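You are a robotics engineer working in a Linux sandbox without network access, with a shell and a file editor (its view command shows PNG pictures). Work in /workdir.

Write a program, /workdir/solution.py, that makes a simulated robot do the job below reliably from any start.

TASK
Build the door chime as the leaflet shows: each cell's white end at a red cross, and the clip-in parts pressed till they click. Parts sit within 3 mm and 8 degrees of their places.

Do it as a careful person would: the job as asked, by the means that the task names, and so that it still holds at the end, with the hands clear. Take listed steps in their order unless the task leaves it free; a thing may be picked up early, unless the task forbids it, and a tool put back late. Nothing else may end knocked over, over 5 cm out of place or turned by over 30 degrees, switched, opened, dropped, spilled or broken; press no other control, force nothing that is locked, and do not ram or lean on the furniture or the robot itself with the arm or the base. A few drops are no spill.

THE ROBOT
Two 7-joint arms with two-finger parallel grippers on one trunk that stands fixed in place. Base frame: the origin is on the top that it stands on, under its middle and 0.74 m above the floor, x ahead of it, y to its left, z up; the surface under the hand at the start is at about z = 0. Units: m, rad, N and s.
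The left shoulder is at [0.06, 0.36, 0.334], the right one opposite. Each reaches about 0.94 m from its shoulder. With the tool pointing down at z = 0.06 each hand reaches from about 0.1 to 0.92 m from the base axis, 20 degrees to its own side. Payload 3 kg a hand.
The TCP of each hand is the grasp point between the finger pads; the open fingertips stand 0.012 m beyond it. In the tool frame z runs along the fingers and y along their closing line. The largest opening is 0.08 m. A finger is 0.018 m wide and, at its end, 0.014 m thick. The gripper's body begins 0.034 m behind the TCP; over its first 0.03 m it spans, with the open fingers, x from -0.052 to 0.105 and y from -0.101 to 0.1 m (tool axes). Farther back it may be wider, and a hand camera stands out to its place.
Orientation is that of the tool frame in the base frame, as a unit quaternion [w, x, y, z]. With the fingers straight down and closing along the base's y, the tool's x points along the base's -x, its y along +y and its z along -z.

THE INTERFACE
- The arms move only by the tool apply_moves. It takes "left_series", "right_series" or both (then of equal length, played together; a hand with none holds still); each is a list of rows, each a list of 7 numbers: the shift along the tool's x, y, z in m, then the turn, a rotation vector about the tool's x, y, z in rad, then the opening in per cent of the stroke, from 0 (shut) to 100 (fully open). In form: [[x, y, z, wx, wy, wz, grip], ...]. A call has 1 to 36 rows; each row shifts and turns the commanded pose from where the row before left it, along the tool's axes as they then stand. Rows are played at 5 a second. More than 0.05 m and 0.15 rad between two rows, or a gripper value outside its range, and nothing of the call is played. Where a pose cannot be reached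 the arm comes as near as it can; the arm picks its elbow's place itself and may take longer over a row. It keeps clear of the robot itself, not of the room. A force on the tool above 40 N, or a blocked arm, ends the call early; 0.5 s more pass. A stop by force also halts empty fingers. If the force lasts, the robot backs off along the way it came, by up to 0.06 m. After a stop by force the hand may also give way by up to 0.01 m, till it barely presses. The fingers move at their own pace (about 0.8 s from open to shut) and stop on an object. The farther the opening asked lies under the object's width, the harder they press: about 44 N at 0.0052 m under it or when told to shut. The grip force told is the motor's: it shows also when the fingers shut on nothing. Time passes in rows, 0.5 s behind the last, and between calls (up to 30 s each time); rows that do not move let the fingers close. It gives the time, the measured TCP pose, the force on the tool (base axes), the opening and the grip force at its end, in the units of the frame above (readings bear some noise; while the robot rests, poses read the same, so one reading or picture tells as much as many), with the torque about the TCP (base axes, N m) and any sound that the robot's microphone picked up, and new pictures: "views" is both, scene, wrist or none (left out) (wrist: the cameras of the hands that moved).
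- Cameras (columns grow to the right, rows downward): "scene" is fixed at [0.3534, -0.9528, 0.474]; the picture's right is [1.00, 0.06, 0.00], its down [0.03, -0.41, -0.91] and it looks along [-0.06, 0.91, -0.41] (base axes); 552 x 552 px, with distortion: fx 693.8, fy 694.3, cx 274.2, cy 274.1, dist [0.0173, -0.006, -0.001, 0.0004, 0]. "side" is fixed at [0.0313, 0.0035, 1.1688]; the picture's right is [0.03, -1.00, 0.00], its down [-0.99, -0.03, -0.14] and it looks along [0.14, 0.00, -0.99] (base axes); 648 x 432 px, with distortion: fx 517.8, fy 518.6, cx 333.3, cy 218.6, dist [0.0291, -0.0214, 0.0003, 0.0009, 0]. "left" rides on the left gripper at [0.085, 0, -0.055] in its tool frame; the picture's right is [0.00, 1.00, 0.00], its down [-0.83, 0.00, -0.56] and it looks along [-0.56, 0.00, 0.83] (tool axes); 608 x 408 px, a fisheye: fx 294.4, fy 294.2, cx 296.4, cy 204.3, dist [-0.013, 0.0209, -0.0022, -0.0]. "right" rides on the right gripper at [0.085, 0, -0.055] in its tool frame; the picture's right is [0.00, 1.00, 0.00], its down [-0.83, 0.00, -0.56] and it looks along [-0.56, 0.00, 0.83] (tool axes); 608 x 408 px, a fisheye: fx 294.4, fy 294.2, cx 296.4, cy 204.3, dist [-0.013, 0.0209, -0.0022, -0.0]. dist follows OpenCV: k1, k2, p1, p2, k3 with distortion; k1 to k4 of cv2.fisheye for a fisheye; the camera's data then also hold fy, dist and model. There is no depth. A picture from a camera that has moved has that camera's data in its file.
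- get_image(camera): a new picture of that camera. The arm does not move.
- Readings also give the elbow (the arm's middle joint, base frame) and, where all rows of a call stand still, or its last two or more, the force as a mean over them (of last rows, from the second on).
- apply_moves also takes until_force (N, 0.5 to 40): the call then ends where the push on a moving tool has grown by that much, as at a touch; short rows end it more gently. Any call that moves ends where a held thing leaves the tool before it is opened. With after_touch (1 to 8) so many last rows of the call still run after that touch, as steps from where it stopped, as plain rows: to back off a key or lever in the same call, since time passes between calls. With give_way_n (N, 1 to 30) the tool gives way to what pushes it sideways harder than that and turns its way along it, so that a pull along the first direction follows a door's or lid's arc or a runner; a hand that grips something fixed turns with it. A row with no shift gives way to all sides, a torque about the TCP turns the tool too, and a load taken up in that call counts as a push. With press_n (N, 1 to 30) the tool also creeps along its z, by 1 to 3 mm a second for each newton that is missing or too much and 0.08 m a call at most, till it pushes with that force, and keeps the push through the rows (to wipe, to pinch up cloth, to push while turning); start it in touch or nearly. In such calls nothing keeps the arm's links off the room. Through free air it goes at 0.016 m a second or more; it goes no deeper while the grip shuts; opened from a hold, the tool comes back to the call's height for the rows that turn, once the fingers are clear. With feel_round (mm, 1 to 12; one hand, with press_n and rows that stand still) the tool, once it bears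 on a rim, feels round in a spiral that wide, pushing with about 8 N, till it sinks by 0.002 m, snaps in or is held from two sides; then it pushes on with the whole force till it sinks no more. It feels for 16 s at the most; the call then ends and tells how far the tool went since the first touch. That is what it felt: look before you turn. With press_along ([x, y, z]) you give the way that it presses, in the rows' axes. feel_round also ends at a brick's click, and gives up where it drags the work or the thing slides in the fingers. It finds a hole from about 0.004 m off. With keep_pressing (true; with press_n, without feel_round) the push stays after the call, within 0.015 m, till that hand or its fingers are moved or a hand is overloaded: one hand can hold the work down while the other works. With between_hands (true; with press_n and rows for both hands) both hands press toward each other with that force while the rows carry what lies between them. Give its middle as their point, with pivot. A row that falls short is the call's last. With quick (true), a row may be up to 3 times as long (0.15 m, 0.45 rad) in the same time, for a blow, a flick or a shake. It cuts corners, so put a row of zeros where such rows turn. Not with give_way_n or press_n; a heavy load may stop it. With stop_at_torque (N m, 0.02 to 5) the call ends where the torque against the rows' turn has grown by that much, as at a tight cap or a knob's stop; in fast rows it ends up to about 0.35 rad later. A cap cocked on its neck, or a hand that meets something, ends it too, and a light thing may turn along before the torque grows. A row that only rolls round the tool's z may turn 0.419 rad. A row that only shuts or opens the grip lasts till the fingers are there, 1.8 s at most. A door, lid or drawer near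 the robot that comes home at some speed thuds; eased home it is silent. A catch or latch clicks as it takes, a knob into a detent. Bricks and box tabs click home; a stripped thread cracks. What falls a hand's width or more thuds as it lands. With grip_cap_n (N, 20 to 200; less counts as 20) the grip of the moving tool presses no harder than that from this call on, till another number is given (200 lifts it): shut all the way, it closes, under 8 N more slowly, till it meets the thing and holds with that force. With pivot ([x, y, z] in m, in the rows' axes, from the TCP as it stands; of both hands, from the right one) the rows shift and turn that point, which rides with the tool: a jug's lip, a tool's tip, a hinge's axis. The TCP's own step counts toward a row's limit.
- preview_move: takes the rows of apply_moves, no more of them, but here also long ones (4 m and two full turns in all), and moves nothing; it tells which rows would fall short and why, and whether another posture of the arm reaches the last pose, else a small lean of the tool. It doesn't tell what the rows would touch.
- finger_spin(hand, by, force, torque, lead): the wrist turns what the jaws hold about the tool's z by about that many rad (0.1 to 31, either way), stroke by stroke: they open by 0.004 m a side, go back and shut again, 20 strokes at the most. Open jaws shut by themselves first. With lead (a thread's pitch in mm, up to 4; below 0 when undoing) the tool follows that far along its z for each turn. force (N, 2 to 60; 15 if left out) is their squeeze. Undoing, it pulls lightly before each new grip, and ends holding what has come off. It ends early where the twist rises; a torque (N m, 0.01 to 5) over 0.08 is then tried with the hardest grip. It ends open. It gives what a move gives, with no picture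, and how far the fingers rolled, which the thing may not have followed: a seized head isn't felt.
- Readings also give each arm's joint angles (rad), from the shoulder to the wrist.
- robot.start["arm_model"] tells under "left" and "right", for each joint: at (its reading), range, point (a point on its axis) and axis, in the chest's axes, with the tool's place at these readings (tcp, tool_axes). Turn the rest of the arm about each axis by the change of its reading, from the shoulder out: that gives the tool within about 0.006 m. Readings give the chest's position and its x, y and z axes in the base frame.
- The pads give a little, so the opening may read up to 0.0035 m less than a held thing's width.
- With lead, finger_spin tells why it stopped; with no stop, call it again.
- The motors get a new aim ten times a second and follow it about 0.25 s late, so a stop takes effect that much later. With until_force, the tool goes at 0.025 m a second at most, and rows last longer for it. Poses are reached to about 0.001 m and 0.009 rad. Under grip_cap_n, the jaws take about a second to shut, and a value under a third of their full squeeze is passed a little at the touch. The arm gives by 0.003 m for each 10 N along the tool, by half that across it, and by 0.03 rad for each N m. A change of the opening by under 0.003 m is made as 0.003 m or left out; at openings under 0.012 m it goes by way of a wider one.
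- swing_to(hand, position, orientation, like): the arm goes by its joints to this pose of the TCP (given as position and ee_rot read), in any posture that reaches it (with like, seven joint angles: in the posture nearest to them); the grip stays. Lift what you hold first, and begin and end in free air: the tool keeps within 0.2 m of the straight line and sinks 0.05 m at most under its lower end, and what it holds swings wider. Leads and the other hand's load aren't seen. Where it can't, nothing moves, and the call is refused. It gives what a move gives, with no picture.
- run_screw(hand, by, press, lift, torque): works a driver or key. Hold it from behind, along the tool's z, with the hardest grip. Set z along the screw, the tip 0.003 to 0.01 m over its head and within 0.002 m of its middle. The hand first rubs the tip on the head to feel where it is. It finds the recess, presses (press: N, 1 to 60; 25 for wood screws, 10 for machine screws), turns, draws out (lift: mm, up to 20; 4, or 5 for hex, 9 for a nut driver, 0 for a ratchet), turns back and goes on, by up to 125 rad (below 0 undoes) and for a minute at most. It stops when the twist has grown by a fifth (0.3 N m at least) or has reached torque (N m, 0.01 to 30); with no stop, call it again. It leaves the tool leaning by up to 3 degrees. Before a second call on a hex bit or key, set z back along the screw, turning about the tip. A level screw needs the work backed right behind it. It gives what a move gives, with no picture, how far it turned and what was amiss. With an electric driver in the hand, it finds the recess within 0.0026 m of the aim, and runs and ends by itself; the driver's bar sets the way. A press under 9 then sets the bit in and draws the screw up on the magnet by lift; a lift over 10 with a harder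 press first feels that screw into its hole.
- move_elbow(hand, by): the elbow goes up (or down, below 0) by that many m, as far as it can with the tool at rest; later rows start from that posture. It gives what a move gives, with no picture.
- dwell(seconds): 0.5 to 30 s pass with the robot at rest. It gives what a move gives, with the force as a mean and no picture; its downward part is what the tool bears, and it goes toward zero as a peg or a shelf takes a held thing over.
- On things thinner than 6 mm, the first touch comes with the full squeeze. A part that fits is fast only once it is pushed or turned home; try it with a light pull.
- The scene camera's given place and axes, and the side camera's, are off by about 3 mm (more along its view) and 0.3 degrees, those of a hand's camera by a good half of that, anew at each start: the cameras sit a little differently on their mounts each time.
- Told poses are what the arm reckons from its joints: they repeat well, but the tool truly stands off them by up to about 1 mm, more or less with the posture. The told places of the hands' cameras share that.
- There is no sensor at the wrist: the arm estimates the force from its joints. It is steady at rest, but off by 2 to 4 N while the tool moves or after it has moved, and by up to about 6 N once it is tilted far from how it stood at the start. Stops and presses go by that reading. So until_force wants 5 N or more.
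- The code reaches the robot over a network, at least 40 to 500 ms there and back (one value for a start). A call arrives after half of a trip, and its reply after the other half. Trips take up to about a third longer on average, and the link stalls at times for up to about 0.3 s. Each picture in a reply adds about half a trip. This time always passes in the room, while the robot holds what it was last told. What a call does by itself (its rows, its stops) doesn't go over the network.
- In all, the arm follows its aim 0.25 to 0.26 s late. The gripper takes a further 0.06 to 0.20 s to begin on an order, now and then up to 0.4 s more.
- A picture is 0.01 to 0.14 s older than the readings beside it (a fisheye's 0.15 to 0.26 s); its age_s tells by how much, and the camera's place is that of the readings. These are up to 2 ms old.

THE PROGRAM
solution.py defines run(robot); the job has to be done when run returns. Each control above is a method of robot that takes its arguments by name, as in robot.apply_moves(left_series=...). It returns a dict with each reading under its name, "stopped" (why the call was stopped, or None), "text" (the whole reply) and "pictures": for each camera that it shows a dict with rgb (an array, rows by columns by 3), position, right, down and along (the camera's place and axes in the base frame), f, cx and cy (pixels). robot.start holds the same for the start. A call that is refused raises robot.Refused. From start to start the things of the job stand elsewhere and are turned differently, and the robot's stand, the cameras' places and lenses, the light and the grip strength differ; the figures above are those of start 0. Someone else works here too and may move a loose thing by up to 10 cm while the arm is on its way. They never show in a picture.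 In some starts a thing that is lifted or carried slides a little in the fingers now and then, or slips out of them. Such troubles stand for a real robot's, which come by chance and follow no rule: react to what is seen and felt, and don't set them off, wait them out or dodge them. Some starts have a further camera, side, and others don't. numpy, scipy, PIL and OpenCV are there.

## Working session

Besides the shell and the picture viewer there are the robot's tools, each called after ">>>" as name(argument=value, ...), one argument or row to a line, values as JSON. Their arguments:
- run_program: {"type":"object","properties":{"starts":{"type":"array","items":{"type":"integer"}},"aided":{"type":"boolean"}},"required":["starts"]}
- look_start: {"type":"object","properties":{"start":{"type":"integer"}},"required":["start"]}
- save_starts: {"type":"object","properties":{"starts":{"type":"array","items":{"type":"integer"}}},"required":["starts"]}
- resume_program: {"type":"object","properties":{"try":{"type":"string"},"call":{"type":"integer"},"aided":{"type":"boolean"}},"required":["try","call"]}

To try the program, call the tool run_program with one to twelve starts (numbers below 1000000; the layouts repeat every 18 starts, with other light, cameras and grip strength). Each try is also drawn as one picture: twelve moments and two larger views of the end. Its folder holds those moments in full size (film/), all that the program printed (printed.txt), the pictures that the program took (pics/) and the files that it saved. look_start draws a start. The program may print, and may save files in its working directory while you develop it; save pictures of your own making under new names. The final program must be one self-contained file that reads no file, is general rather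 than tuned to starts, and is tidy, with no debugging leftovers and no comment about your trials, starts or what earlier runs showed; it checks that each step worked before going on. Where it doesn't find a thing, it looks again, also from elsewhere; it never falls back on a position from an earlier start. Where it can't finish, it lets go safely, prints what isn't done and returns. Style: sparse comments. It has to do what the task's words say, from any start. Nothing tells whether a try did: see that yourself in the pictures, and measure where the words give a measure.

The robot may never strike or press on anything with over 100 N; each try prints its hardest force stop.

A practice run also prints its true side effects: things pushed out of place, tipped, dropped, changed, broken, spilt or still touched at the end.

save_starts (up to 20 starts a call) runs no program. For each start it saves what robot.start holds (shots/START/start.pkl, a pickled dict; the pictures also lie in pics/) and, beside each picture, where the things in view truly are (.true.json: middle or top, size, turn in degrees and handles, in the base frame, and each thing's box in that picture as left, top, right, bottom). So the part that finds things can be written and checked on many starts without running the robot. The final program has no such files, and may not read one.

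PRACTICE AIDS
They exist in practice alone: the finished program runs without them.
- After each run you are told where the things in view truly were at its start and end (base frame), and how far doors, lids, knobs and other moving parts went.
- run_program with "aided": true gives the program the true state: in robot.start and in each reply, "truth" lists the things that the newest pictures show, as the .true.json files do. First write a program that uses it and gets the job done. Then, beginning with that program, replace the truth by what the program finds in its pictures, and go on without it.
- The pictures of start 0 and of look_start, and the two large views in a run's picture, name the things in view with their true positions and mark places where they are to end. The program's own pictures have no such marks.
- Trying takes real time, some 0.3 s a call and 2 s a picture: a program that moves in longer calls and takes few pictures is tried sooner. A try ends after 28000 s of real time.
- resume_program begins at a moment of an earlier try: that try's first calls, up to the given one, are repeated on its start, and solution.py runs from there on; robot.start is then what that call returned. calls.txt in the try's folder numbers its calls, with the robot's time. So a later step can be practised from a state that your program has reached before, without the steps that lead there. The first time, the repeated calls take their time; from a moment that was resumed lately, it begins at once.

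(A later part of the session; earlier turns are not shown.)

View /workdir/v/a.png

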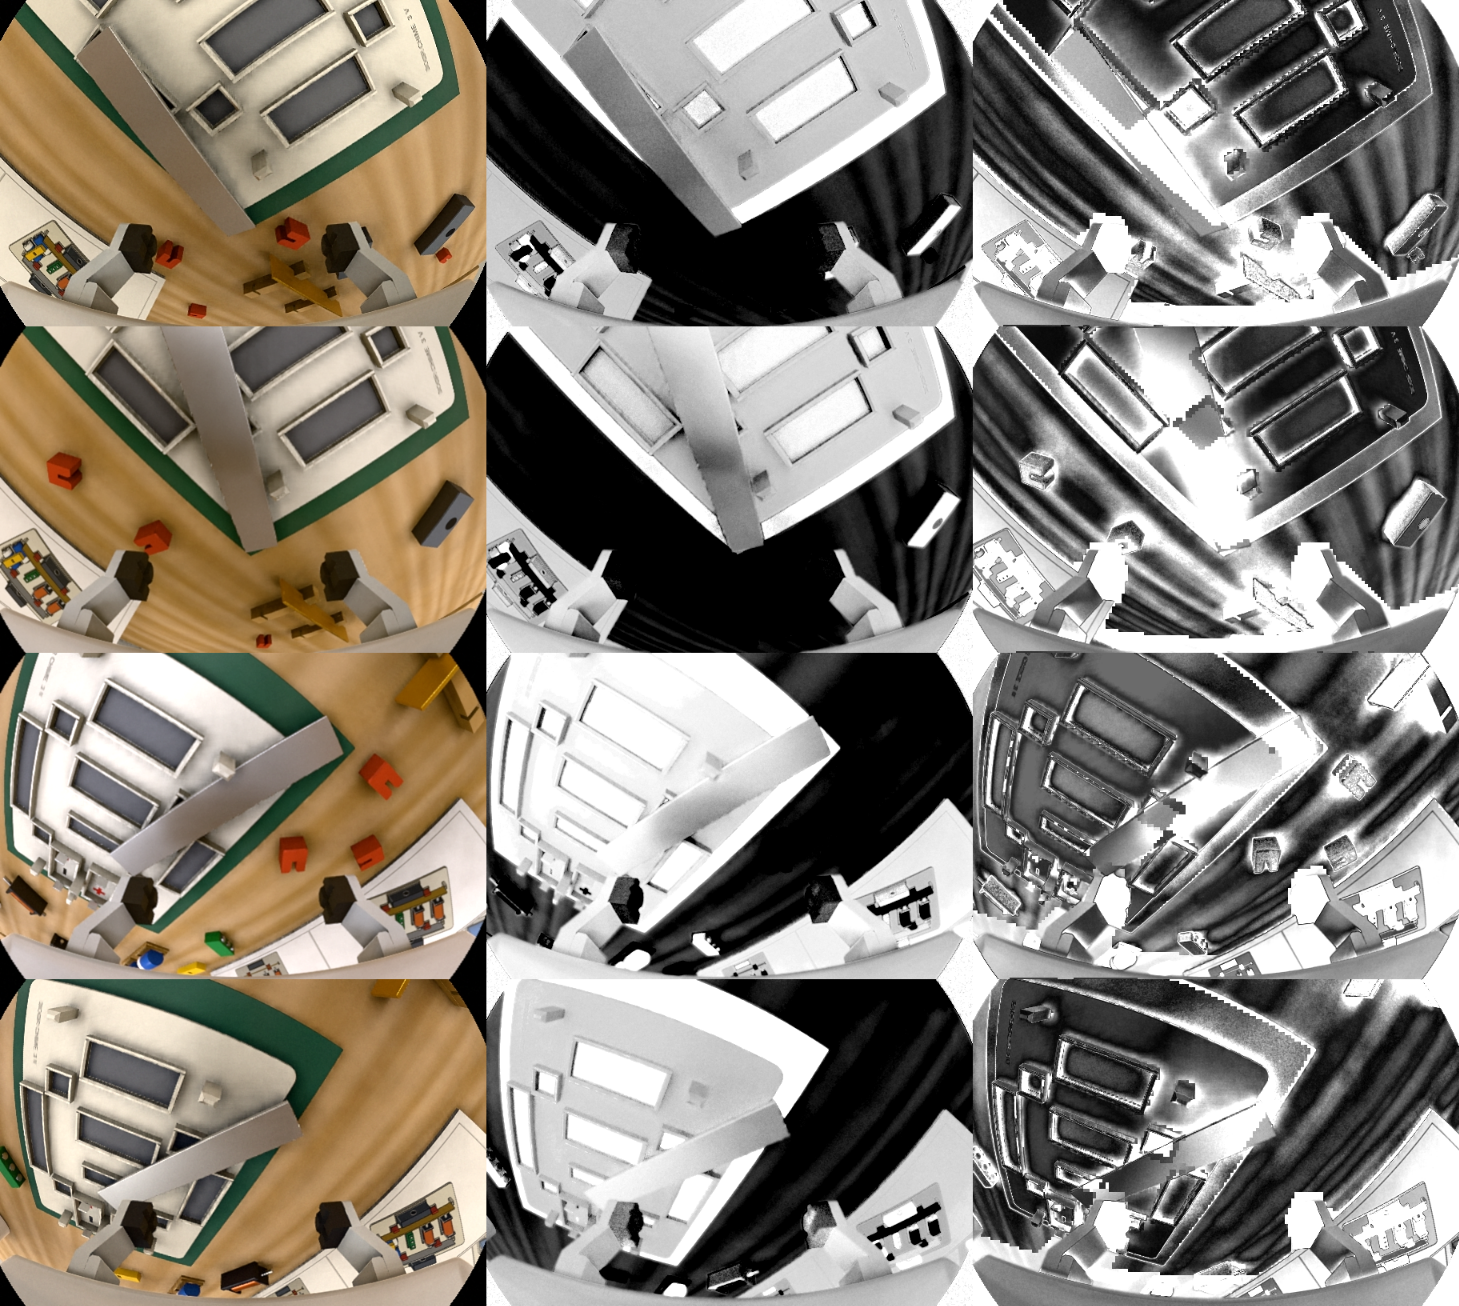

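```bash
cd /workdir; python - <<'E'
from ed import sub
s=open('src/c_xchart.py').read()
a=s.index('def find_line('); b=s.index('def sight_plane(')
new='''def find_line(views, images, kind, chart, yaws, scene, allowed, pattern):
    """The best score of a pattern along a bar's length, and where that is. pattern(values, along) scores each cell."""
    def scores(values, known):
        clear = chart.over(known, about(1), about(4 + 3 * chart.cell / MM)) > 0.99
        return pattern(values, lambda evidence: chart.over((evidence - 0.25) * clear, about(kind.body[0] / MM), about(0.5)) / 0.75)
    values, shown = gather(views, images, chart.points, scene)
    inside = np.linalg.norm(chart.offsets, axis=-1) < (chart.middle - 2) * chart.cell
    return chart.search([averaged(values, shown) if len(views) > 1 else values[0], shown.any(0) & allowed & inside], scores, yaws)


def find_top(views, kind, chart, yaws, scene, allowed):
    """Finds the upper edge of a standing bar in the chart's plane."""
    def ridge(glint, along):
        beside = np.maximum(*(chart.over(glint, about(0.5), about(1, (3 + 3 * chart.cell / MM) * side)) for side in (1, -1)))
        return along(np.tanh(np.maximum(chart.over(glint, about(0.5), about(1)) - beside, 0) / 20))
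    return find_line(views, [view.image @ GLINTS[kind] for view in views], kind, chart, yaws, scene, allowed, ridge)


P = dict(edge=0.12, out=0.5, sheen=0.25, su=0.17, bright=0.45)


def find_face(view, kind, chart, yaws, scene, allowed, side=0):
    """Finds the broad face of a bar in the chart's plane, or its border on one side."""
    def borders(layers, along):
        band = 1 + 2.5 * chart.cell / MM
        below, above = (chart.over(layers, about(0.5), span) for span in ((-band, 0), (0, band)))
        step = np.tanh(np.hypot(below[..., 1] - above[..., 1], below[..., 2] - above[..., 2]) / P["edge"])
        upper, lower = (along(step * inner[..., 0] * (1 - P["out"] * outer[..., 0])) for inner, outer in ((below, above), (above, below)))
        if side:
            return upper if side > 0 else lower
        halves = range(round(0.005 / chart.cell), round(0.017 / chart.cell))
        return np.max([np.minimum(np.roll(upper, -half, 1), np.roll(lower, half + odd, 1)) for half in halves for odd in (0, 1)], 0)
    logs = np.log((np.maximum(view.image, 0) + 14) / (SHADES[WOOD, 0] + 14))
    sheen = logs @ SHEENS[kind]
    metal = np.clip(np.minimum(sheen / P["sheen"], view.surprise(scene) / P["su"]) * 2 - 1, 0, 1) * (view.paints != MAT)
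    return find_line([view], [np.dstack([metal, sheen * 0.75, logs.mean(2) * P["bright"]])], kind, chart, yaws, scene, allowed, borders)


'''
open('src/c_xchart.py','w').write(s[:a]+new+s[b:])
sub('c_xchart.py','turn, layer.shape)','turn, layer.shape[:2])')
s=open('bb.py').read()
s=s.replace("if __name__=='__main__':","import os\nif os.environ.get('P'): S.P.update(eval('dict(%s)'%os.environ['P']))\nif __name__=='__main__':")
s=s.replace("    for name,L in","    for name,L in () if os.environ.get('Q') else ")
open('bb.py','w').write(s)
E
export OMP_NUM_THREADS=1; python bb.py
```

```text
808 263
hit 199 miss 57 false 4 mean hit score 0.76 t 122
miss 100 v028 short 2 vis 1.0 score 0.49 side 17 along 2 [315.  31.  24.] [332.  29.]
miss 100 v029 short 2 vis 0.8 score 0.21 side 58 along 11 [315.  31.  24.] [223.  20.]
miss 100 v032 short 2 vis 1.0 score 0.47 side 153 along 9 [315.  31.  24.] [160.  22.]
miss 100 v047 short 5 vis 1.0 score 0.54 side 4 along 1 [418. 256.  12.] [413. 255.]
miss 101 v036 short 2 vis 1.0 score 0.37 side 1 along 0 [443. -56.   7.] [442. -57.]
miss 101 v037 short 2 vis 0.9 score 0.21 side 77 along 5 [443. -56.   7.] [342. -81.]
miss 101 v038 short 2 vis 1.0 score 0.44 side 2 along 2 [443. -56.   7.] [445. -57.]
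miss 101 v040 short 2 vis 1.0 score 0.32 side 3 along 6 [443. -56.   7.] [439. -63.]
miss 101 v131 long  4 vis 1.0 score 0.51 side 7 along 2 [415.  96.  14.] [418.  93.]
miss 101 v136 long  5 vis 1.0 score 0.55 side 2 along 5 [263. -44.   9.] [253. -44.]
miss t90 v017 short 1 vis 1.0 score 0.53 side 0 along 3 [443. 265.   4.] [443. 262.]
miss t91 v024 short 2 vis 1.0 score 0.24 side 173 along 129 [431. 275.  13.] [260. 177.]
miss t91 v025 short 2 vis 1.0 score 0.22 side 7 along 13 [431. 275.  13.] [429. 262.]
miss t91 v026 short 2 vis 1.0 score 0.31 side 29 along 99 [431. 275.  13.] [451. 170.]
miss t91 v028 short 2 vis 1.0 score 0.31 side 177 along 45 [431. 275.  13.] [260. 263.]
miss t92 v027 short 3 vis 1.0 score 0.41 side 1 along 3 [405. -46.   6.] [404. -49.]
miss t92 v028 short 3 vis 0.9 score 0.41 side 1 along 3 [405. -46.   6.] [397. -51.]
miss t92 v029 short 3 vis 1.0 score 0.51 side 1 along 4 [405. -46.   6.] [408. -41.]
miss t92 v031 short 3 vis 1.0 score 0.60 side 106 along 71 [405. -46.   6.] [300.   1.]
miss t92 v036 short 4 vis 1.0 score 0.38 side 1 along 1 [410. -39.   9.] [409. -40.]
miss t92 v037 short 4 vis 0.8 score 0.35 side 5 along 2 [410. -39.   9.] [404. -37.]
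miss t92 v038 short 4 vis 1.0 score 0.42 side 2 along 2 [410. -39.   9.] [412. -38.]
miss t92 v040 short 4 vis 1.0 score 0.47 side 2 along 3 [410. -39.   9.] [417. -41.]
miss t92 v046 short 5 vis 1.0 score 0.40 side 4 along 2 [420. 105.  17.] [420. 103.]
miss t92 v054 short 6 vis 1.0 score 0.37 side 1 along 6 [396.  34.   3.] [390.  23.]
miss t93 v018 short 1 vis 1.0 score 0.38 side 3 along 63 [382. 215.   5.] [338. 169.]
miss t93 v028 short 2 vis 1.0 score 0.40 side 2 along 3 [422. 124.  21.] [422. 127.]
miss t93 v029 short 2 vis 0.8 score 0.27 side 8 along 2 [422. 124.  21.] [432. 125.]
miss t93 v042 short 4 vis 1.0 score 0.40 side 172 along 71 [387.  66.  26.] [256.  46.]
miss t93 v047 short 5 vis 1.0 score 0.49 side 2 along 3 [463.  55.   3.] [454.  51.]
miss t93 v050 short 5 vis 1.0 score 0.46 side 1 along 4 [463.  55.   3.] [453.  50.]
miss t93 v054 short 5 vis 1.0 score 0.47 side 2 along 6 [463.  55.   3.] [463.  49.]
miss t94 v017 short 1 vis 1.0 score 0.52 side 2 along 0 [409. 120.  22.] [408. 120.]
miss t94 v018 short 1 vis 0.9 score 0.40 side 19 along 3 [409. 120.  22.] [425. 120.]
miss t94 v025 short 1 vis 1.0 score 0.24 side 9 along 7 [409. 120.  22.] [420. 125.]
miss t95 v022 short 2 vis 1.0 score 0.46 side 3 along 2 [449. 364.   7.] [446. 363.]
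miss t95 v023 short 2 vis 1.0 score 0.25 side 41 along 89 [449. 364.   7.] [428. 276.]
miss t95 v028 short 2 vis 1.0 score 0.27 side 1 along 8 [311. 700.   2.] [295. 700.]
miss t95 v034 short 3 vis 1.0 score 0.37 side 158 along 153 [404. 280.  14.] [260. 177.]
miss t95 v035 short 3 vis 0.9 score 0.40 side 46 along 50 [404. 280.  14.] [429. 214.]
miss t95 v036 short 3 vis 1.0 score 0.43 side 69 along 32 [404. 280.  14.] [452. 223.]
miss t95 v038 short 3 vis 1.0 score 0.37 side 162 along 74 [404. 280.  14.] [260. 264.]
miss t95 v042 short 3 vis 1.0 score 0.33 side 165 along 135 [404. 280.  14.] [246. 203.]
miss t96 v017 short 1 vis 1.0 score 0.25 side 21 along 1 [355.  82.  14.] [370.  75.]
miss t96 v018 short 1 vis 1.0 score 0.51 side 43 along 41 [355.  82.  14.] [378.  30.]
miss t96 v021 short 1 vis 1.0 score 0.37 side 178 along 102 [355.  82.  14.] [191.  36.]
miss t97 v017 short 1 vis 1.0 score 0.52 side 2 along 3 [486.  67.   6.] [481.  68.]
miss t97 v019 short 1 vis 1.0 score 0.52 side 2 along 8 [486.  67.   6.] [485.  56.]
miss t97 v049 short 5 vis 1.0 score 0.18 side 145 along 66 [396. -53.  15.] [259. -34.]
miss t97 v050 short 5 vis 0.9 score 0.42 side 118 along 56 [396. -53.  15.] [262. -25.]
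miss t97 v053 short 5 vis 1.0 score 0.24 side 166 along 77 [396. -53.  15.] [260. -49.]
miss t98 v030 short 2 vis 1.0 score 0.42 side 1 along 2 [434. -45.  10.] [441. -49.]
miss t99 v034 short 2 vis 1.0 score 0.64 side 88 along 39 [453.  75.  15.] [361. 103.]
miss t99 v038 short 3 vis 1.0 score 0.66 side 83 along 48 [465. 127.  13.] [360. 102.]
miss t99 v039 short 3 vis 1.0 score 0.54 side 3 along 3 [465. 127.  13.] [460. 125.]
miss t99 v049 short 4 vis 1.0 score 0.39 side 6 along 1 [469. 202.  17.] [471. 200.]
miss t99 v056 short 5 vis 1.0 score 0.53 side 3 along 6 [474.  71.   3.] [478.  81.]
false t92 v031 short 3 vis 1.0 score 0.60 side 106 along 71 [405. -46.   6.] [300.   1.]
false t96 v018 short 1 vis 1.0 score 0.51 side 43 along 41 [355.  82.  14.] [378.  30.]
false t99 v034 short 2 vis 1.0 score 0.64 side 88 along 39 [453.  75.  15.] [361. 103.]
false t99 v038 short 3 vis 1.0 score 0.66 side 83 along 48 [465. 127.  13.] [360. 102.]
```

```bash
cd /workdir; python - <<'E'
s=open('bb.py').read()
s=s.replace("    for name,L in","""    T=np.array([r[5] for r in R if r[4]>0.7 and r[6]<0.022]); F=np.sort([r[5] for r in R if r[6]>=0.022])[::-1]
    print('  located',len(T),'of',sum(r[4]>0.7 for r in R),'true above .5/.6/.7/.8',[(T>x).sum() for x in (.5,.6,.7,.8)],'false',F[:10].round(2))
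    for name,L in""")
open('bb.py','w').write(s)
E
export OMP_NUM_THREADS=1; for p in "out=0" "out=0,su=0.1" "out=0,su=0.001" "out=0,su=0.1,sheen=0.2,edge=0.08"; do echo $p; Q=1 P=$p python bb.py short; done
```

```text
out=0
808 165
hit 126 miss 32 false 5 mean hit score 0.84 t 82
  located 148 of 158 true above .5/.6/.7/.8 [np.int64(138), np.int64(125), np.int64(107), np.int64(88)] false [0.84 0.82 0.77 0.66 0.51 0.49 0.47 0.43 0.41 0.37]
out=0,su=0.1
808 165
hit 132 miss 26 false 7 mean hit score 0.84 t 77
  located 146 of 158 true above .5/.6/.7/.8 [np.int64(139), np.int64(128), np.int64(112), np.int64(92)] false [0.84 0.77 0.7  0.58 0.57 0.55 0.52 0.48 0.46 0.43]
out=0,su=0.001
808 165
hit 132 miss 26 false 20 mean hit score 0.85 t 81
  located 139 of 158 true above .5/.6/.7/.8 [np.int64(136), np.int64(131), np.int64(117), np.int64(92)] false [0.9  0.89 0.87 0.71 0.66 0.63 0.61 0.61 0.6  0.6 ]
out=0,su=0.1,sheen=0.2,edge=0.08
808 165
hit 149 miss 9 false 9 mean hit score 0.85 t 77
  located 149 of 158 true above .5/.6/.7/.8 [np.int64(149), np.int64(143), np.int64(130), np.int64(109)] false [0.88 0.79 0.78 0.69 0.68 0.63 0.61 0.55 0.52 0.5 ]
```

```bash
cd /workdir; python - <<'E'
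import pickle,numpy as np
R=pickle.load(open('/tmp/bb.pkl','rb'))
for r in R:
    if (r[4]>0.7 and not(r[6]<0.022 and r[5]>0.55)) or (r[6]>=0.022 and r[5]>0.5): print(*r[:4],'vis %.1f score %.2f side %.0f along %.0f'%(r[4],r[5],r[6]*1e3,r[7]*1e3),r[8],r[9]*1e3)
E
```

```text
100 v029 short 2 vis 0.8 score 0.69 side 117 along 80 [315.  31.  24.] [213. -49.]
t91 v032 short 2 vis 0.0 score 0.63 side 175 along 70 [431. 275.  13.] [264. 236.]
t92 v024 short 2 vis 1.0 score 0.68 side 26 along 96 [394.  11.  15.] [374. -85.]
t92 v031 short 3 vis 1.0 score 0.88 side 115 along 19 [405. -46.   6.] [217. -73.]
t93 v029 short 2 vis 0.8 score 0.50 side 71 along 51 [422. 124.  21.] [322.  85.]
t94 v017 short 1 vis 1.0 score 0.79 side 29 along 37 [409. 120.  22.] [425.  78.]
t94 v018 short 1 vis 0.9 score 0.52 side 77 along 61 [409. 120.  22.] [342.  73.]
t95 v035 short 3 vis 0.9 score 0.61 side 36 along 9 [404. 280.  14.] [424. 262.]
t96 v021 short 1 vis 1.0 score 0.55 side 178 along 136 [355.  82.  14.] [191.  -0.]
t99 v034 short 2 vis 1.0 score 0.78 side 85 along 36 [453.  75.  15.] [358. 100.]
```

```bash
cd /workdir; cat > bs.py <<'E'
from bb import *
ims=[]
for a in sys.argv[1:]:
    run,fs=a.split(':')
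    for f in fs.split(','):
        v=loadv(f'runs/{run.replace("s","_start")}/v{int(f):03d}.pkl'); kind=SHORT_BAR; scene=sc(v,kind)
        logs = np.log((np.maximum(v.image, 0) + 14) / (SHADES[WOOD, 0] + 14)); sheen = logs @ SHEENS[kind]
        metal = np.clip(np.minimum(sheen / S.P["sheen"], v.surprise(scene) / S.P["su"]) * 2 - 1, 0, 1) * (v.paints != MAT)
        s,line=spot_bar(v,kind,aimpoint(v),scene,lambda p:True)
        im=v.image.copy(); px=v.project(apply(line,np.outer(np.linspace(-.085,.085,12),EX)))
        for q in px: cv2.circle(im,(int(q[0]),int(q[1])),3,(255,0,255),-1)
        cv2.putText(im,'%s %s %.2f'%(run,f,s),(5,25),0,.8,(0,255,255),2)
        ims+=[im,(metal*255)[...,None].repeat(3,2)]
save('v/a.png',cv2.resize(grid(ims,4),None,fx=0.75,fy=0.75))
E
P="out=0,su=0.1,sheen=0.2,edge=0.08" python bs.py 024s100:29 024s92:24,31 024s94:17 024s99:34 024s95:35
```

```text
(no output)
```

View /workdir/v/a.png

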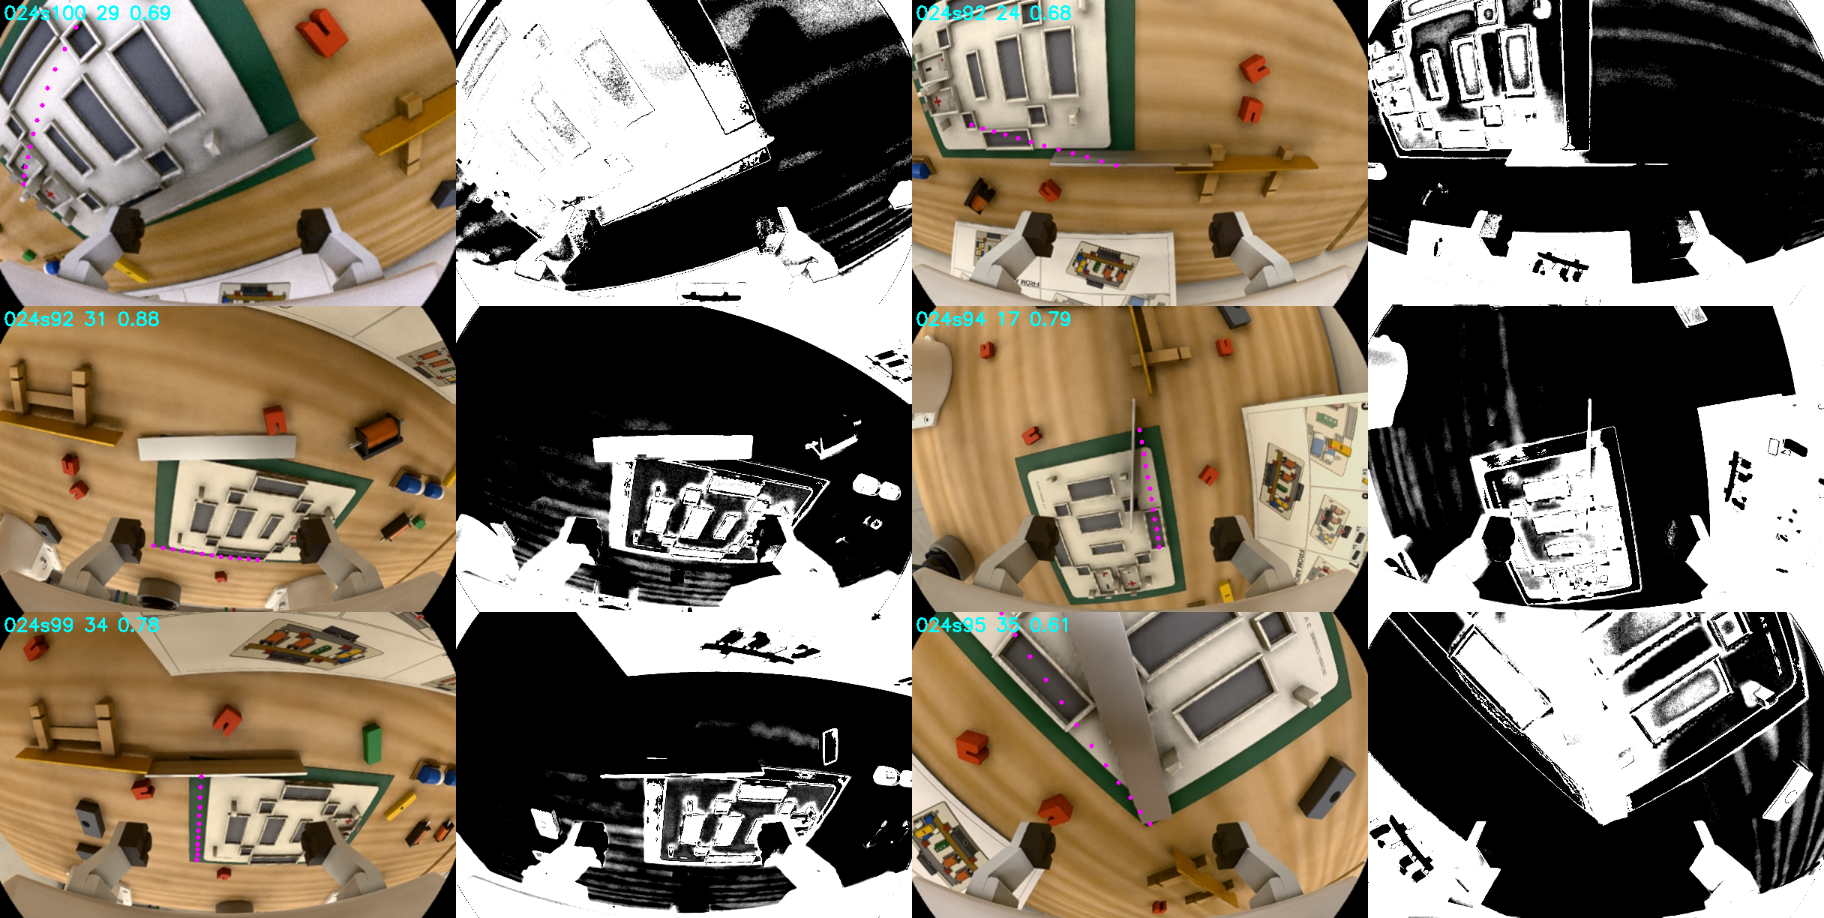

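```bash
cd /workdir; python - <<'E'
from ed import sub
sub('c_view.py','''    def surprise(self, scene):
        """How far each pixel's colour is from all that the scene would show there or close by."""
        seen, expected = tone(self.image), tone(self.expected(scene)[1])
        return np.min([np.linalg.norm(seen - np.roll(expected, shift, (0, 1)), axis=-1) for shift in itertools.product((-2, 2), repeat=2)], 0)
''','''    def known_edges(self, scene):
        """The pixels close to an edge of the scene that have a colour of the scene there."""
        paints, colours = self.expected(scene)
        shifts = itertools.product((-P["r"], 0, P["r"]), repeat=2)
        surprise = np.min([np.linalg.norm(tone(self.image) - np.roll(tone(colours), shift, (0, 1)), axis=-1) for shift in shifts], 0)
        return (cv2.morphologyEx(paints, cv2.MORPH_GRADIENT, np.ones((P["k"], P["k"]), np.uint8)) > 0) & (surprise < P["su"])
''')
sub('c_xchart.py','''    metal = np.clip(np.minimum(sheen / P["sheen"], view.surprise(scene) / P["su"]) * 2 - 1, 0, 1) * (view.paints != MAT)''',
'''    metal = np.clip(sheen / P["sheen"] * 2 - 1, 0, 1) * (logs[..., 1] - logs[..., 0] < P["green"]) * ~view.known_edges(scene)''')
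sub('c_xchart.py','P = dict(edge=0.12, out=0.5, sheen=0.25, su=0.17, bright=0.45)','P = dict(edge=0.08, out=0, sheen=0.2, su=0.3, bright=0.45, green=0.38, r=3, k=9)')
E
export OMP_NUM_THREADS=1; for p in "su=0.3" "su=0.2" "su=0.25,k=13"; do echo $p; Q=1 P=$p python bb.py short; done
```

```text
su=0.3
808 165
hit 134 miss 24 false 3 mean hit score 0.84 t 88
  located 147 of 158 true above .5/.6/.7/.8 [np.int64(138), np.int64(125), np.int64(113), np.int64(91)] false [0.62 0.54 0.53 0.5  0.49 0.49 0.46 0.45 0.37 0.34]
su=0.2
808 165
hit 144 miss 14 false 6 mean hit score 0.84 t 90
  located 152 of 158 true above .5/.6/.7/.8 [np.int64(147), np.int64(136), np.int64(123), np.int64(104)] false [0.7  0.62 0.58 0.54 0.53 0.52 0.47 0.4  0.12 0.  ]
su=0.25,k=13
808 165
hit 133 miss 25 false 3 mean hit score 0.85 t 91
  located 149 of 158 true above .5/.6/.7/.8 [np.int64(139), np.int64(128), np.int64(115), np.int64(97)] false [0.62 0.53 0.51 0.49 0.49 0.49 0.47 0.47 0.47 0.37]
```

```bash
cd /workdir; sed -i 's/su=0.3, bright/su=0.2, bright/' src/c_xchart.py; cat > bc.py <<'E'
"""bar_pose benchmark on view pairs with truth, and false alarms on plates without a bar"""
from bb import *
def visible(v,kind,c,yaw):
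    d=np.array([np.cos(yaw*DEG),np.sin(yaw*DEG),0]); P=c+np.outer(np.linspace(-1,1,9)*kind.body[0],d)
    return (v.covers(v.project(P))&(v.render(unit(P-v.pose[:3,3]),[])[1]!=UNKNOWN)).mean()>0.85 and np.linalg.norm(v.pose[:3,3]-c)<0.36
def pairs():
    G=collections.defaultdict(list)
    for c in cases(): G[c[0],c[3],tuple((c[4]*200).round())].append(c)
    out=[]
    for L in G.values():
        run,_,kind,drop,c,yaw,tilt=L[0]; line=frame(c,yawed(yaw*DEG)); V=[(x[1],loadv(f'{run}/{x[1]}.pkl')) for x in L[:10]]
        V=[(f,v) for f,v in V if visible(v,KINDS[kind],c,yaw)]; V=V[1:]+V[:1]
        for (f,v),(g,w) in itertools.combinations(V,2):
            if np.linalg.norm(np.cross(sight_plane(v.pose,line),sight_plane(w.pose,line)))>0.42: out.append((run,f,g,kind,c,yaw,tilt)); break
    return out
def two(case):
    run,f,g,kind,c,yaw,tilt=case; kind=KINDS[kind]; vs=[loadv(f'{run}/{x}.pkl') for x in (f,g)]; scene=sc(vs[0],kind); N=[]
    S.note=lambda *a:N.append(a[1])
    s,line=max((spot_bar(v,kind,c,scene,lambda p:p[...,0]<0.8) for v in vs),key=lambda o:o[0]); p=bar_pose(vs,kind,line,scene)
    if p is None: return run[-3:],f,g,kind.name[:5],s,N[0],None,(c*1e3).round(),tilt
    e=apply(p,kind.centre)-c; d=yawed(yaw*DEG)
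    return run[-3:],f,g,kind.name[:5],s,N[0],np.r_[e@d*1e3,(np.arctan2(p[1,0],p[0,0])/DEG-yaw+90)%180-90,np.arccos(p[2,2])/DEG-min(tilt,180-tilt)],(c*1e3).round(),tilt
def none(case):
    run,fs,k=case; vs=[loadv(f) for f in fs]; kind=BARS[k]; scene=sc(vs[0],kind); pl=vs[0].d['plate']; N=[0]
    S.note=lambda *a:N.append(a[1])
    ok=lambda p:(np.abs(apply(inverse(pl),p)[...,:2])<(0.15,0.13)).all(-1)
    s,line=max((spot_bar(v,kind,pl[:3,3],scene,ok) for v in vs),key=lambda o:o[0])
    if s>0.5: bar_pose(vs,kind,line,scene)
    return run[-3:],fs[0][-8:-4],k,round(float(s),2),round(float(N[-1]),2),(apply(inverse(pl),line[:3,3])[:2]*1e3).round().tolist()
if __name__=='__main__':
    pool=mp.Pool(2)
    if 'n' not in sys.argv:
        R=pool.map(two,pairs()); good=[r for r in R if r[6] is not None and np.all(np.abs(r[6])<(6,2.5,3,2,12))]
        print('pairs',len(R),'good',len(good),'none',sum(r[6] is None for r in R))
        for r in R:
            if not any(r is g for g in good): print(*r[:4],'spot %.2f meas %.2f'%r[4:6],None if r[6] is None else r[6].round(1),*r[7:])
    if 'p' not in sys.argv:
        K=[]
        for run in sorted(glob.glob('runs/024_*'))[::2]: K+=[(run,[f'{run}/v{i:03d}.pkl' for i in (8,9,10)],k) for k in (0,1)]
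        for run in sorted(glob.glob('runs/022_*')):
            fs=[f for f in sorted(glob.glob(run+'/v*.pkl'))[40:] for v in [loadv(f)] if 8<=len(v.d['seated'])<=11 and np.linalg.norm((aimpoint(v)-v.d['plate'][:3,3]))<0.13]
            K+=[(run,fs[:3],k) for k in (0,1)] if len(fs)>1 else []
        R=pool.map(none,K); print(len(R),'false alarms',[r for r in R if r[3]>0.5])
E
export OMP_NUM_THREADS=1; time python bc.py
```

```text
Still running in the background as job /tmp/bash_jobs.1000/cfda6b7eeca3 (pid 6847).
```

```bash
cd /workdir; python - <<'E'
from ed import sub
sub('j_work.py','''        if gap(arm.pose, goal)[0] > 2.5 * MM:
            raise Trouble(f"the fingers met something on their way to the {part.kind.name}")
        arm.opening = 0.0
        view = arm.glide([arm.pose], look=exactly and part.kind not in BARS)
        note('width', arm.width - grip.width)
        widest = grip.width + 2 * MM if self.on_plate(part.centre) else grip.span + 1.5 * MM
        if not grip.least < arm.width < widest:
''','''        if gap(arm.pose, goal)[0] > (4 if to_table else 2.5) * MM:
            raise Trouble(f"the fingers met something on their way to the {part.kind.name}")
        arm.opening, look = 0.0, exactly and part.kind not in BARS
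        reply = arm.play([arm.pose], look)
        note('width', arm.width - grip.width)
        widest = grip.width + 2 * MM if self.on_plate(part.centre) else grip.span + 1.5 * MM
        if reply["stopped"] or not grip.least < arm.width < widest:
''')
sub('j_work.py','''        if view:
            self.check_hold(part, view, 2 * MM)''','''        if look:
            self.check_hold(part, arm.view(reply), 2 * MM)''')
sub('j_work.py','''        self.go(giver, frame((0.36, 0, 0.28), rot(-side * 50 * DEG * EX) @ DOWN))
''','''        self.park(taker)
        giver.swing_clear(self.room(giver), [giver.offering])
''')
sub('f_move.py','''        self.parking = np.array([0.9 if side == "left" else -0.9, -0.45, 0, -2.2, 0, 1.75, 0])
''','''        self.parking, self.offering = np.array([PARKING, OFFERING]) * np.abs(self.chain.signs) ** 0 * MIRROR
''')
E
grep -n "signs" src/*.py; cat /tmp/bash_jobs.1000/cfda6b7eeca3/stdout
```

```text
src/d_arm.py:32:        self.signs = np.array([mirror, 1, mirror, -1, mirror, -1, mirror])
src/d_arm.py:37:        return ZERO + self.signs * np.asarray(readings)
src/d_arm.py:40:        return ((angles - ZERO) * self.signs).tolist()
src/f_move.py:135:        self.parking, self.offering = np.array([PARKING, OFFERING]) * np.abs(self.chain.signs) ** 0 * MIRROR
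pairs 92 good 65 none 12
100 v018 v019 short spot 0.97 meas 0.96 [ 1.   0.6  0.6  1.5 13.7] [398. 230.  20.] 104
100 v030 v032 short spot 0.90 meas 0.80 [-7.6 -8.9  2.   1.1 35.2] [315.  31.  24.] 4
100 v052 v051 short spot 0.98 meas 0.00 None [ 430. -582.    2.] 90
100 v075 v076 long  spot 0.81 meas 0.00 None [417. -23.   3.] 91
101 v023 v022 short spot 0.92 meas 0.96 [216.3 -12.5  -0.5  60.6   0. ] [550. 420.   2.] 90
t90 v037 v038 short spot 0.91 meas 0.87 [ 6.4 -1.4  4.2 -0.6 16.4] [382. 128.  13.] 156
t90 v042 v041 short spot 0.99 meas 0.92 [  0.4  -1.2 -47.4  -0.5   0.3] [471. 500.  61.] 180
t90 v053 v054 short spot 1.00 meas 0.84 [  0.5   5.1  -1.3   0.2 -19.1] [356. 222.  24.] 27
t91 v025 v026 short spot 0.75 meas 0.00 None [431. 275.  13.] 91
t91 v140 v141 long  spot 1.00 meas 0.94 [-0.5  1.7 -4.1  0.4  0.9] [326. 309.  25.] 0
t92 v028 v029 short spot 0.84 meas 0.86 [ 0.   0.3 -4.5  0.2 13. ] [405. -46.   6.] 103
t92 v053 v054 short spot 0.75 meas 0.83 [  1.1   6.2   9.5  -0.7 -53.3] [396.  34.   3.] 91
t92 v059 v060 long  spot 0.97 meas 0.00 None [306. -20.  23.] 6
t93 v018 v019 short spot 0.89 meas 0.79 [-8.6  0.7 -0.4  0.2  1. ] [382. 215.   5.] 89
t93 v041 v042 short spot 0.74 meas 0.00 None [387.  66.  26.] 0
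t94 v018 v019 short spot 0.83 meas 0.62 [ 1.6 -1.3  3.4  1.   3.5] [409. 120.  22.] 6
t95 v023 v024 short spot 0.86 meas 0.71 [14.9 -0.  -0.5 -0.1 -0. ] [449. 364.   7.] 90
t95 v035 v036 short spot 0.61 meas 0.00 None [404. 280.  14.] 92
t95 v140 v141 long  spot 0.89 meas 0.89 [  0.5   4.8   7.6   0.2 -44.9] [441. -30.   8.] 78
t96 v018 v019 short spot 0.69 meas 0.00 None [355.  82.  14.] 92
t97 v044 v043 short spot 1.00 meas 0.00 None [491. 440.   2.] 90
t97 v050 v051 short spot 0.74 meas 0.00 None [396. -53.  15.] 90
t98 v029 v030 short spot 0.93 meas 0.91 [ -1.7  -2.2  -3.7  -0.4 -16.6] [434. -45.  10.] 127
t99 v038 v039 short spot 0.89 meas 0.86 [ -3.5  -5.3  -9.5  -0.1 -55.6] [465. 127.  13.] 91
t99 v062 v063 long  spot 1.00 meas 0.00 None [339. -15.  27.] 2
t99 v068 v069 long  spot 1.00 meas 0.00 None [325.  12.  33.] 6
t99 v074 v075 long  spot 0.97 meas 0.00 None [341.  92.  22.] 5
36 false alarms [('100', 'v008', 0, 0.62, 0.0, [54.0, 13.0]), ('t90', 'v008', 0, 0.67, 0.41, [-23.0, -81.0]), ('t92', 'v008', 0, 0.56, 0.0, [29.0, 58.0]), ('t94', 'v008', 0, 0.6, 0.0, [34.0, 59.0]), ('t96', 'v008', 0, 0.6, 0.0, [32.0, 60.0]), ('t98', 'v008', 0, 0.57, 0.0, [65.0, 20.0]), ('t54', 'v089', 0, 0.63, 0.0, [-26.0, -61.0]), ('t55', 'v097', 0, 0.64, 0.0, [-17.0, -38.0]), ('t56', 'v091', 0, 0.7, 0.0, [-43.0, -22.0]), ('t57', 'v080', 0, 0.59, 0.0, [-13.0, -40.0]), ('t59', 'v115', 0, 0.69, 0.0, [-44.0, -20.0]), ('t61', 'v084', 0, 0.67, 0.0, [-42.0, -26.0]), ('t62', 'v073', 0, 0.59, 0.0, [-42.0, -23.0]), ('t65', 'v092', 0, 0.63, 0.64, [-12.0, -91.0]), ('t66', 'v073', 0, 0.64, 0.65, [-25.0, -59.0]), ('t68', 'v075', 0, 0.65, 0.0, [-44.0, -15.0]), ('t70', 'v082', 0, 0.59, 0.0, [-15.0, -39.0]), ('t71', 'v090', 0, 0.6, 0.0, [-11.0, -38.0])]
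```

```bash
cd /workdir; cp src/c_xchart.py exp/c_xchart_signfree.py; cp src_bak10/c_xchart.py src_bak10/c_view.py src_bak10/h_bench.py src/; python - <<'E'
from ed import sub
sub('f_move.py','''        self.parking, self.offering = np.array([PARKING, OFFERING]) * np.abs(self.chain.signs) ** 0 * MIRROR
''','''        self.parking, self.offering = np.array([PARKING, OFFERING]) * np.resize((self.chain.signs[0], 1), 7)
''')
sub('f_move.py','''HOME = np.array([0, -0.45, 0, -2.35, 0, 1.9, 0])
''','''HOME = np.array([0, -0.45, 0, -2.35, 0, 1.9, 0])
# The right arm's postures when it is out of the way, and when it holds a bar out to the other arm.
PARKING, OFFERING = (-0.9, -0.45, 0, -2.2, 0, 1.75, 0), (0.71, -0.28, 0.08, -2.65, 1.48, 2.55, -0.44)
''')
sub('h_bench.py','''    return Boxes.around([((x - 0.009, -0.027, -RACK_FLOOR), (x + 0.009, 0.027, 0.009)) for x in (0.05, -0.05)], part.pose)''',
'''    blocks = [((x - 0.009, -0.027, -RACK_FLOOR), (x + 0.009, 0.027, 0.009)) for x in (0.05, -0.05)]
    return Boxes.around(blocks + [((-0.05, -0.027, -RACK_FLOOR), (0.05, 0.027, 0))], part.pose)''')
E
sed -i 's/^import os$/import os/; s/^if os.environ.get(.P.).*$//' bb.py
export OMP_NUM_THREADS=1; time python bc.py p
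```

```text
pairs 92 good 67 none 16
100 v018 v019 short spot 0.97 meas 0.94 [-0.4  2.  -0.9 -0.  13.9] [398. 230.  20.] 104
100 v023 v022 short spot 0.94 meas 0.00 None [450. 520.   2.] 90
100 v030 v032 short spot 0.90 meas 0.71 [-29.3 -30.  -22.1   0.4  40.8] [315.  31.  24.] 4
100 v052 v051 short spot 0.91 meas 0.00 None [ 430. -582.    2.] 90
101 v023 v022 short spot 0.92 meas 0.00 None [550. 420.   2.] 90
101 v037 v038 short spot 0.33 meas 0.00 None [443. -56.   7.] 102
t90 v037 v038 short spot 0.79 meas 0.86 [-1.  -1.5  3.7 -0.5 18.5] [382. 128.  13.] 156
t90 v042 v041 short spot 0.99 meas 0.92 [  0.4  -1.2 -47.4  -0.5   0.3] [471. 500.  61.] 180
t90 v053 v054 short spot 1.00 meas 0.85 [-0.8 -1.1  3.1  0.4 20.1] [356. 222.  24.] 27
t91 v025 v026 short spot 0.46 meas 0.00 None [431. 275.  13.] 91
t91 v140 v141 long  spot 1.00 meas 0.94 [-0.5  1.7 -4.1  0.4  0.9] [326. 309.  25.] 0
t92 v028 v029 short spot 0.58 meas 0.79 [-0.3 -0.5  0.8  0.2 13. ] [405. -46.   6.] 103
t92 v038 v039 short spot 0.69 meas 0.68 [-17.1  -0.2  -2.   -0.   -0. ] [410. -39.   9.] 90
t92 v059 v060 long  spot 0.96 meas 0.00 None [306. -20.  23.] 6
t93 v041 v042 short spot 0.74 meas 0.00 None [387.  66.  26.] 0
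t93 v047 v048 short spot 0.73 meas 0.00 None [463.  55.   3.] 94
t94 v018 v019 short spot 0.83 meas 0.62 [ 1.6 -1.3  3.4  1.   3.5] [409. 120.  22.] 6
t95 v023 v024 short spot 0.84 meas 0.00 None [449. 364.   7.] 90
t95 v035 v036 short spot 0.59 meas 0.00 None [404. 280.  14.] 92
t96 v018 v019 short spot 0.48 meas 0.00 None [355.  82.  14.] 92
t97 v044 v043 short spot 0.94 meas 0.00 None [491. 440.   2.] 90
t97 v050 v051 short spot 0.42 meas 0.00 None [396. -53.  15.] 90
t99 v062 v063 long  spot 1.00 meas 0.00 None [339. -15.  27.] 2
t99 v068 v069 long  spot 0.99 meas 0.00 None [325.  12.  33.] 6
t99 v074 v075 long  spot 0.96 meas 0.00 None [341.  92.  22.] 5
real	2m56.979s
user	5m38.231s
sys	0m1.172s
```

```bash
cd /workdir; ./lb.sh 024_start99 540 720 | cut -c1-150; python show2.py 024s99:62,63,64,68,69,74
```

```text
 542.8 bar 0.997 (345.0 -18.0 20.0 mm) 106 [v064]l
 542.8    measured 0.862 <(338.8 -15.9 25.6 mm) -1.69 1> 
 542.8 bar pose (338.8 -15.9 25.6 mm) 105 -1.69 1 
 542.8 move long tone bar left (338.8 -15.9 25.6 mm) (0 0 1) -> (294.8 -29.8 18.0 mm) (0 0 1) True False 
 553.5 locate [0.3 -0.2 0.0 mm | 0.0 -0.0 -0.2 deg] 0.998 [v065]l
 557.1 at part [0.3 -0.9 -0.4 mm | 0.3 0.0 -0.1 deg] 
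 558.0 width -0.0005 
 559.2 CYCLE DONE 
 564.0 FORCED DROP long tone bar 0.769 (313.1 40.8 136.9 mm) [v066]l
 566.8 PRINT forced drop; trying again 
 569.0 spot 0.984 (325.6 8.5 20.0 mm) 116 [v067]l
 572.5 bar 0.93 (315.9 4.2 20.0 mm) 122 [v068]l
 577.2 bar 0.996 (333.4 21.0 20.0 mm) 112 [v069]l
 577.2    measured 0 <(324.7 11.6 35.5 mm) 5.93 0.0578> 
 583.1 bar 0.997 (316.8 34.5 20.0 mm) 116 [v070]l
 583.1    measured 0.811 <(324.0 11.6 31.8 mm) 5.78 0.995> 
 583.1 bar pose (324.0 11.6 31.8 mm) 117 5.78 0.995 
 583.1 move long tone bar left (324.0 11.6 31.8 mm) (0 0 1) -> (294.8 -29.8 18.0 mm) (0 0 1) True False 
 591.8 locate [0.3 0.4 0.0 mm | -0.0 -0.0 -0.0 deg] 0.998 [v071]l
 595.5 at part [0.1 0.0 -0.2 mm | 0.1 -0.1 0.4 deg] 
 596.5 width -0.0005 
 597.7 CYCLE DONE 
 604.9 FORCED DROP long tone bar 0.616 (340.0 111.2 134.4 mm) [v072]l
 607.1 PRINT forced drop; trying again 
 609.3 spot 0.978 (340.9 81.2 20.0 mm) 92 [v073]l
 613.3 bar 0.961 (344.5 90.6 20.0 mm) 96 [v074]l
 619.0 bar 0.961 (344.5 90.6 20.0 mm) 96 [v075]l
 619.0    measured 0 <(340.6 93.2 24.9 mm) -5.1 7.19e-16> 
 626.7 bar 0.995 (343.1 89.0 20.0 mm) 94 [v076]l
 626.7    measured 0.714 <(340.3 90.2 20.9 mm) -4.98 0.996> 
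 626.7 bar pose (340.3 90.2 20.9 mm) 92.8 -4.98 0.996 
 626.7 move long tone bar right (340.3 90.2 20.9 mm) (0 0 1) -> (294.8 -29.8 18.0 mm) (0 0 1) True False 
 644.0 locate [1.8 -0.2 0.0 mm | 0.0 0.0 0.0 deg] 0.987 [v077]r
 648.0 at part [0.1 0.7 0.1 mm | -0.0 -0.0 -0.1 deg] 
 648.9 width -0.0005 
 650.1 CYCLE DONE 
 657.9 FORCED DROP long tone bar 0.231 (441.5 204.1 150.4 mm) [v078]r
 659.1    stop: None | heard: thud | F [0.7, 0.0, 3.0] z 150.4 w 15.5 
 660.3 PRINT forced drop; trying again 
 673.9 spot 0.905 (457.7 177.4 20.0 mm) 86 [v079]l
 676.3 bar 0.949 (454.2 173.2 20.0 mm) 84 [v080]l
 681.6 bar 0.949 (454.2 173.2 20.0 mm) 84 [v081]l
 681.6    measured 0.941 <(456.1 165.8 15.5 mm) 3.72 0.0169> 
 681.6 bar pose (456.3 165.5 14.6 mm) -94.1 -3.59 1.79e-06 
 690.3 inspect bar mount <bar mount (1 0 0) 0.907 0.172 0.1 False> [v082]l
 695.6 locate [-0.8 0.4 -0.0 mm | -0.0 0.0 -0.4 deg] 0.831 [v083]l
 698.5 at part [-0.6 -0.4 -0.8 mm | -0.1 0.0 -0.1 deg] 
 699.4 width -0.0016 
 706.8 put [-0.6 -0.3 0.6 mm | -0.1 0.1 -0.2 deg] [v084]l
 708.4 PRINT no way to bring the short tone bar to its place; trying again 
 713.0 bar 0.512 (479.6 83.0 20.0 mm) 126 [v085]l
 718.3 bar 0.541 (470.6 59.7 20.0 mm) 126 [v086]l
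 718.3    measured 0.562 <(481.7 59.8 3.9 mm) 0.677 0.0347> 
```

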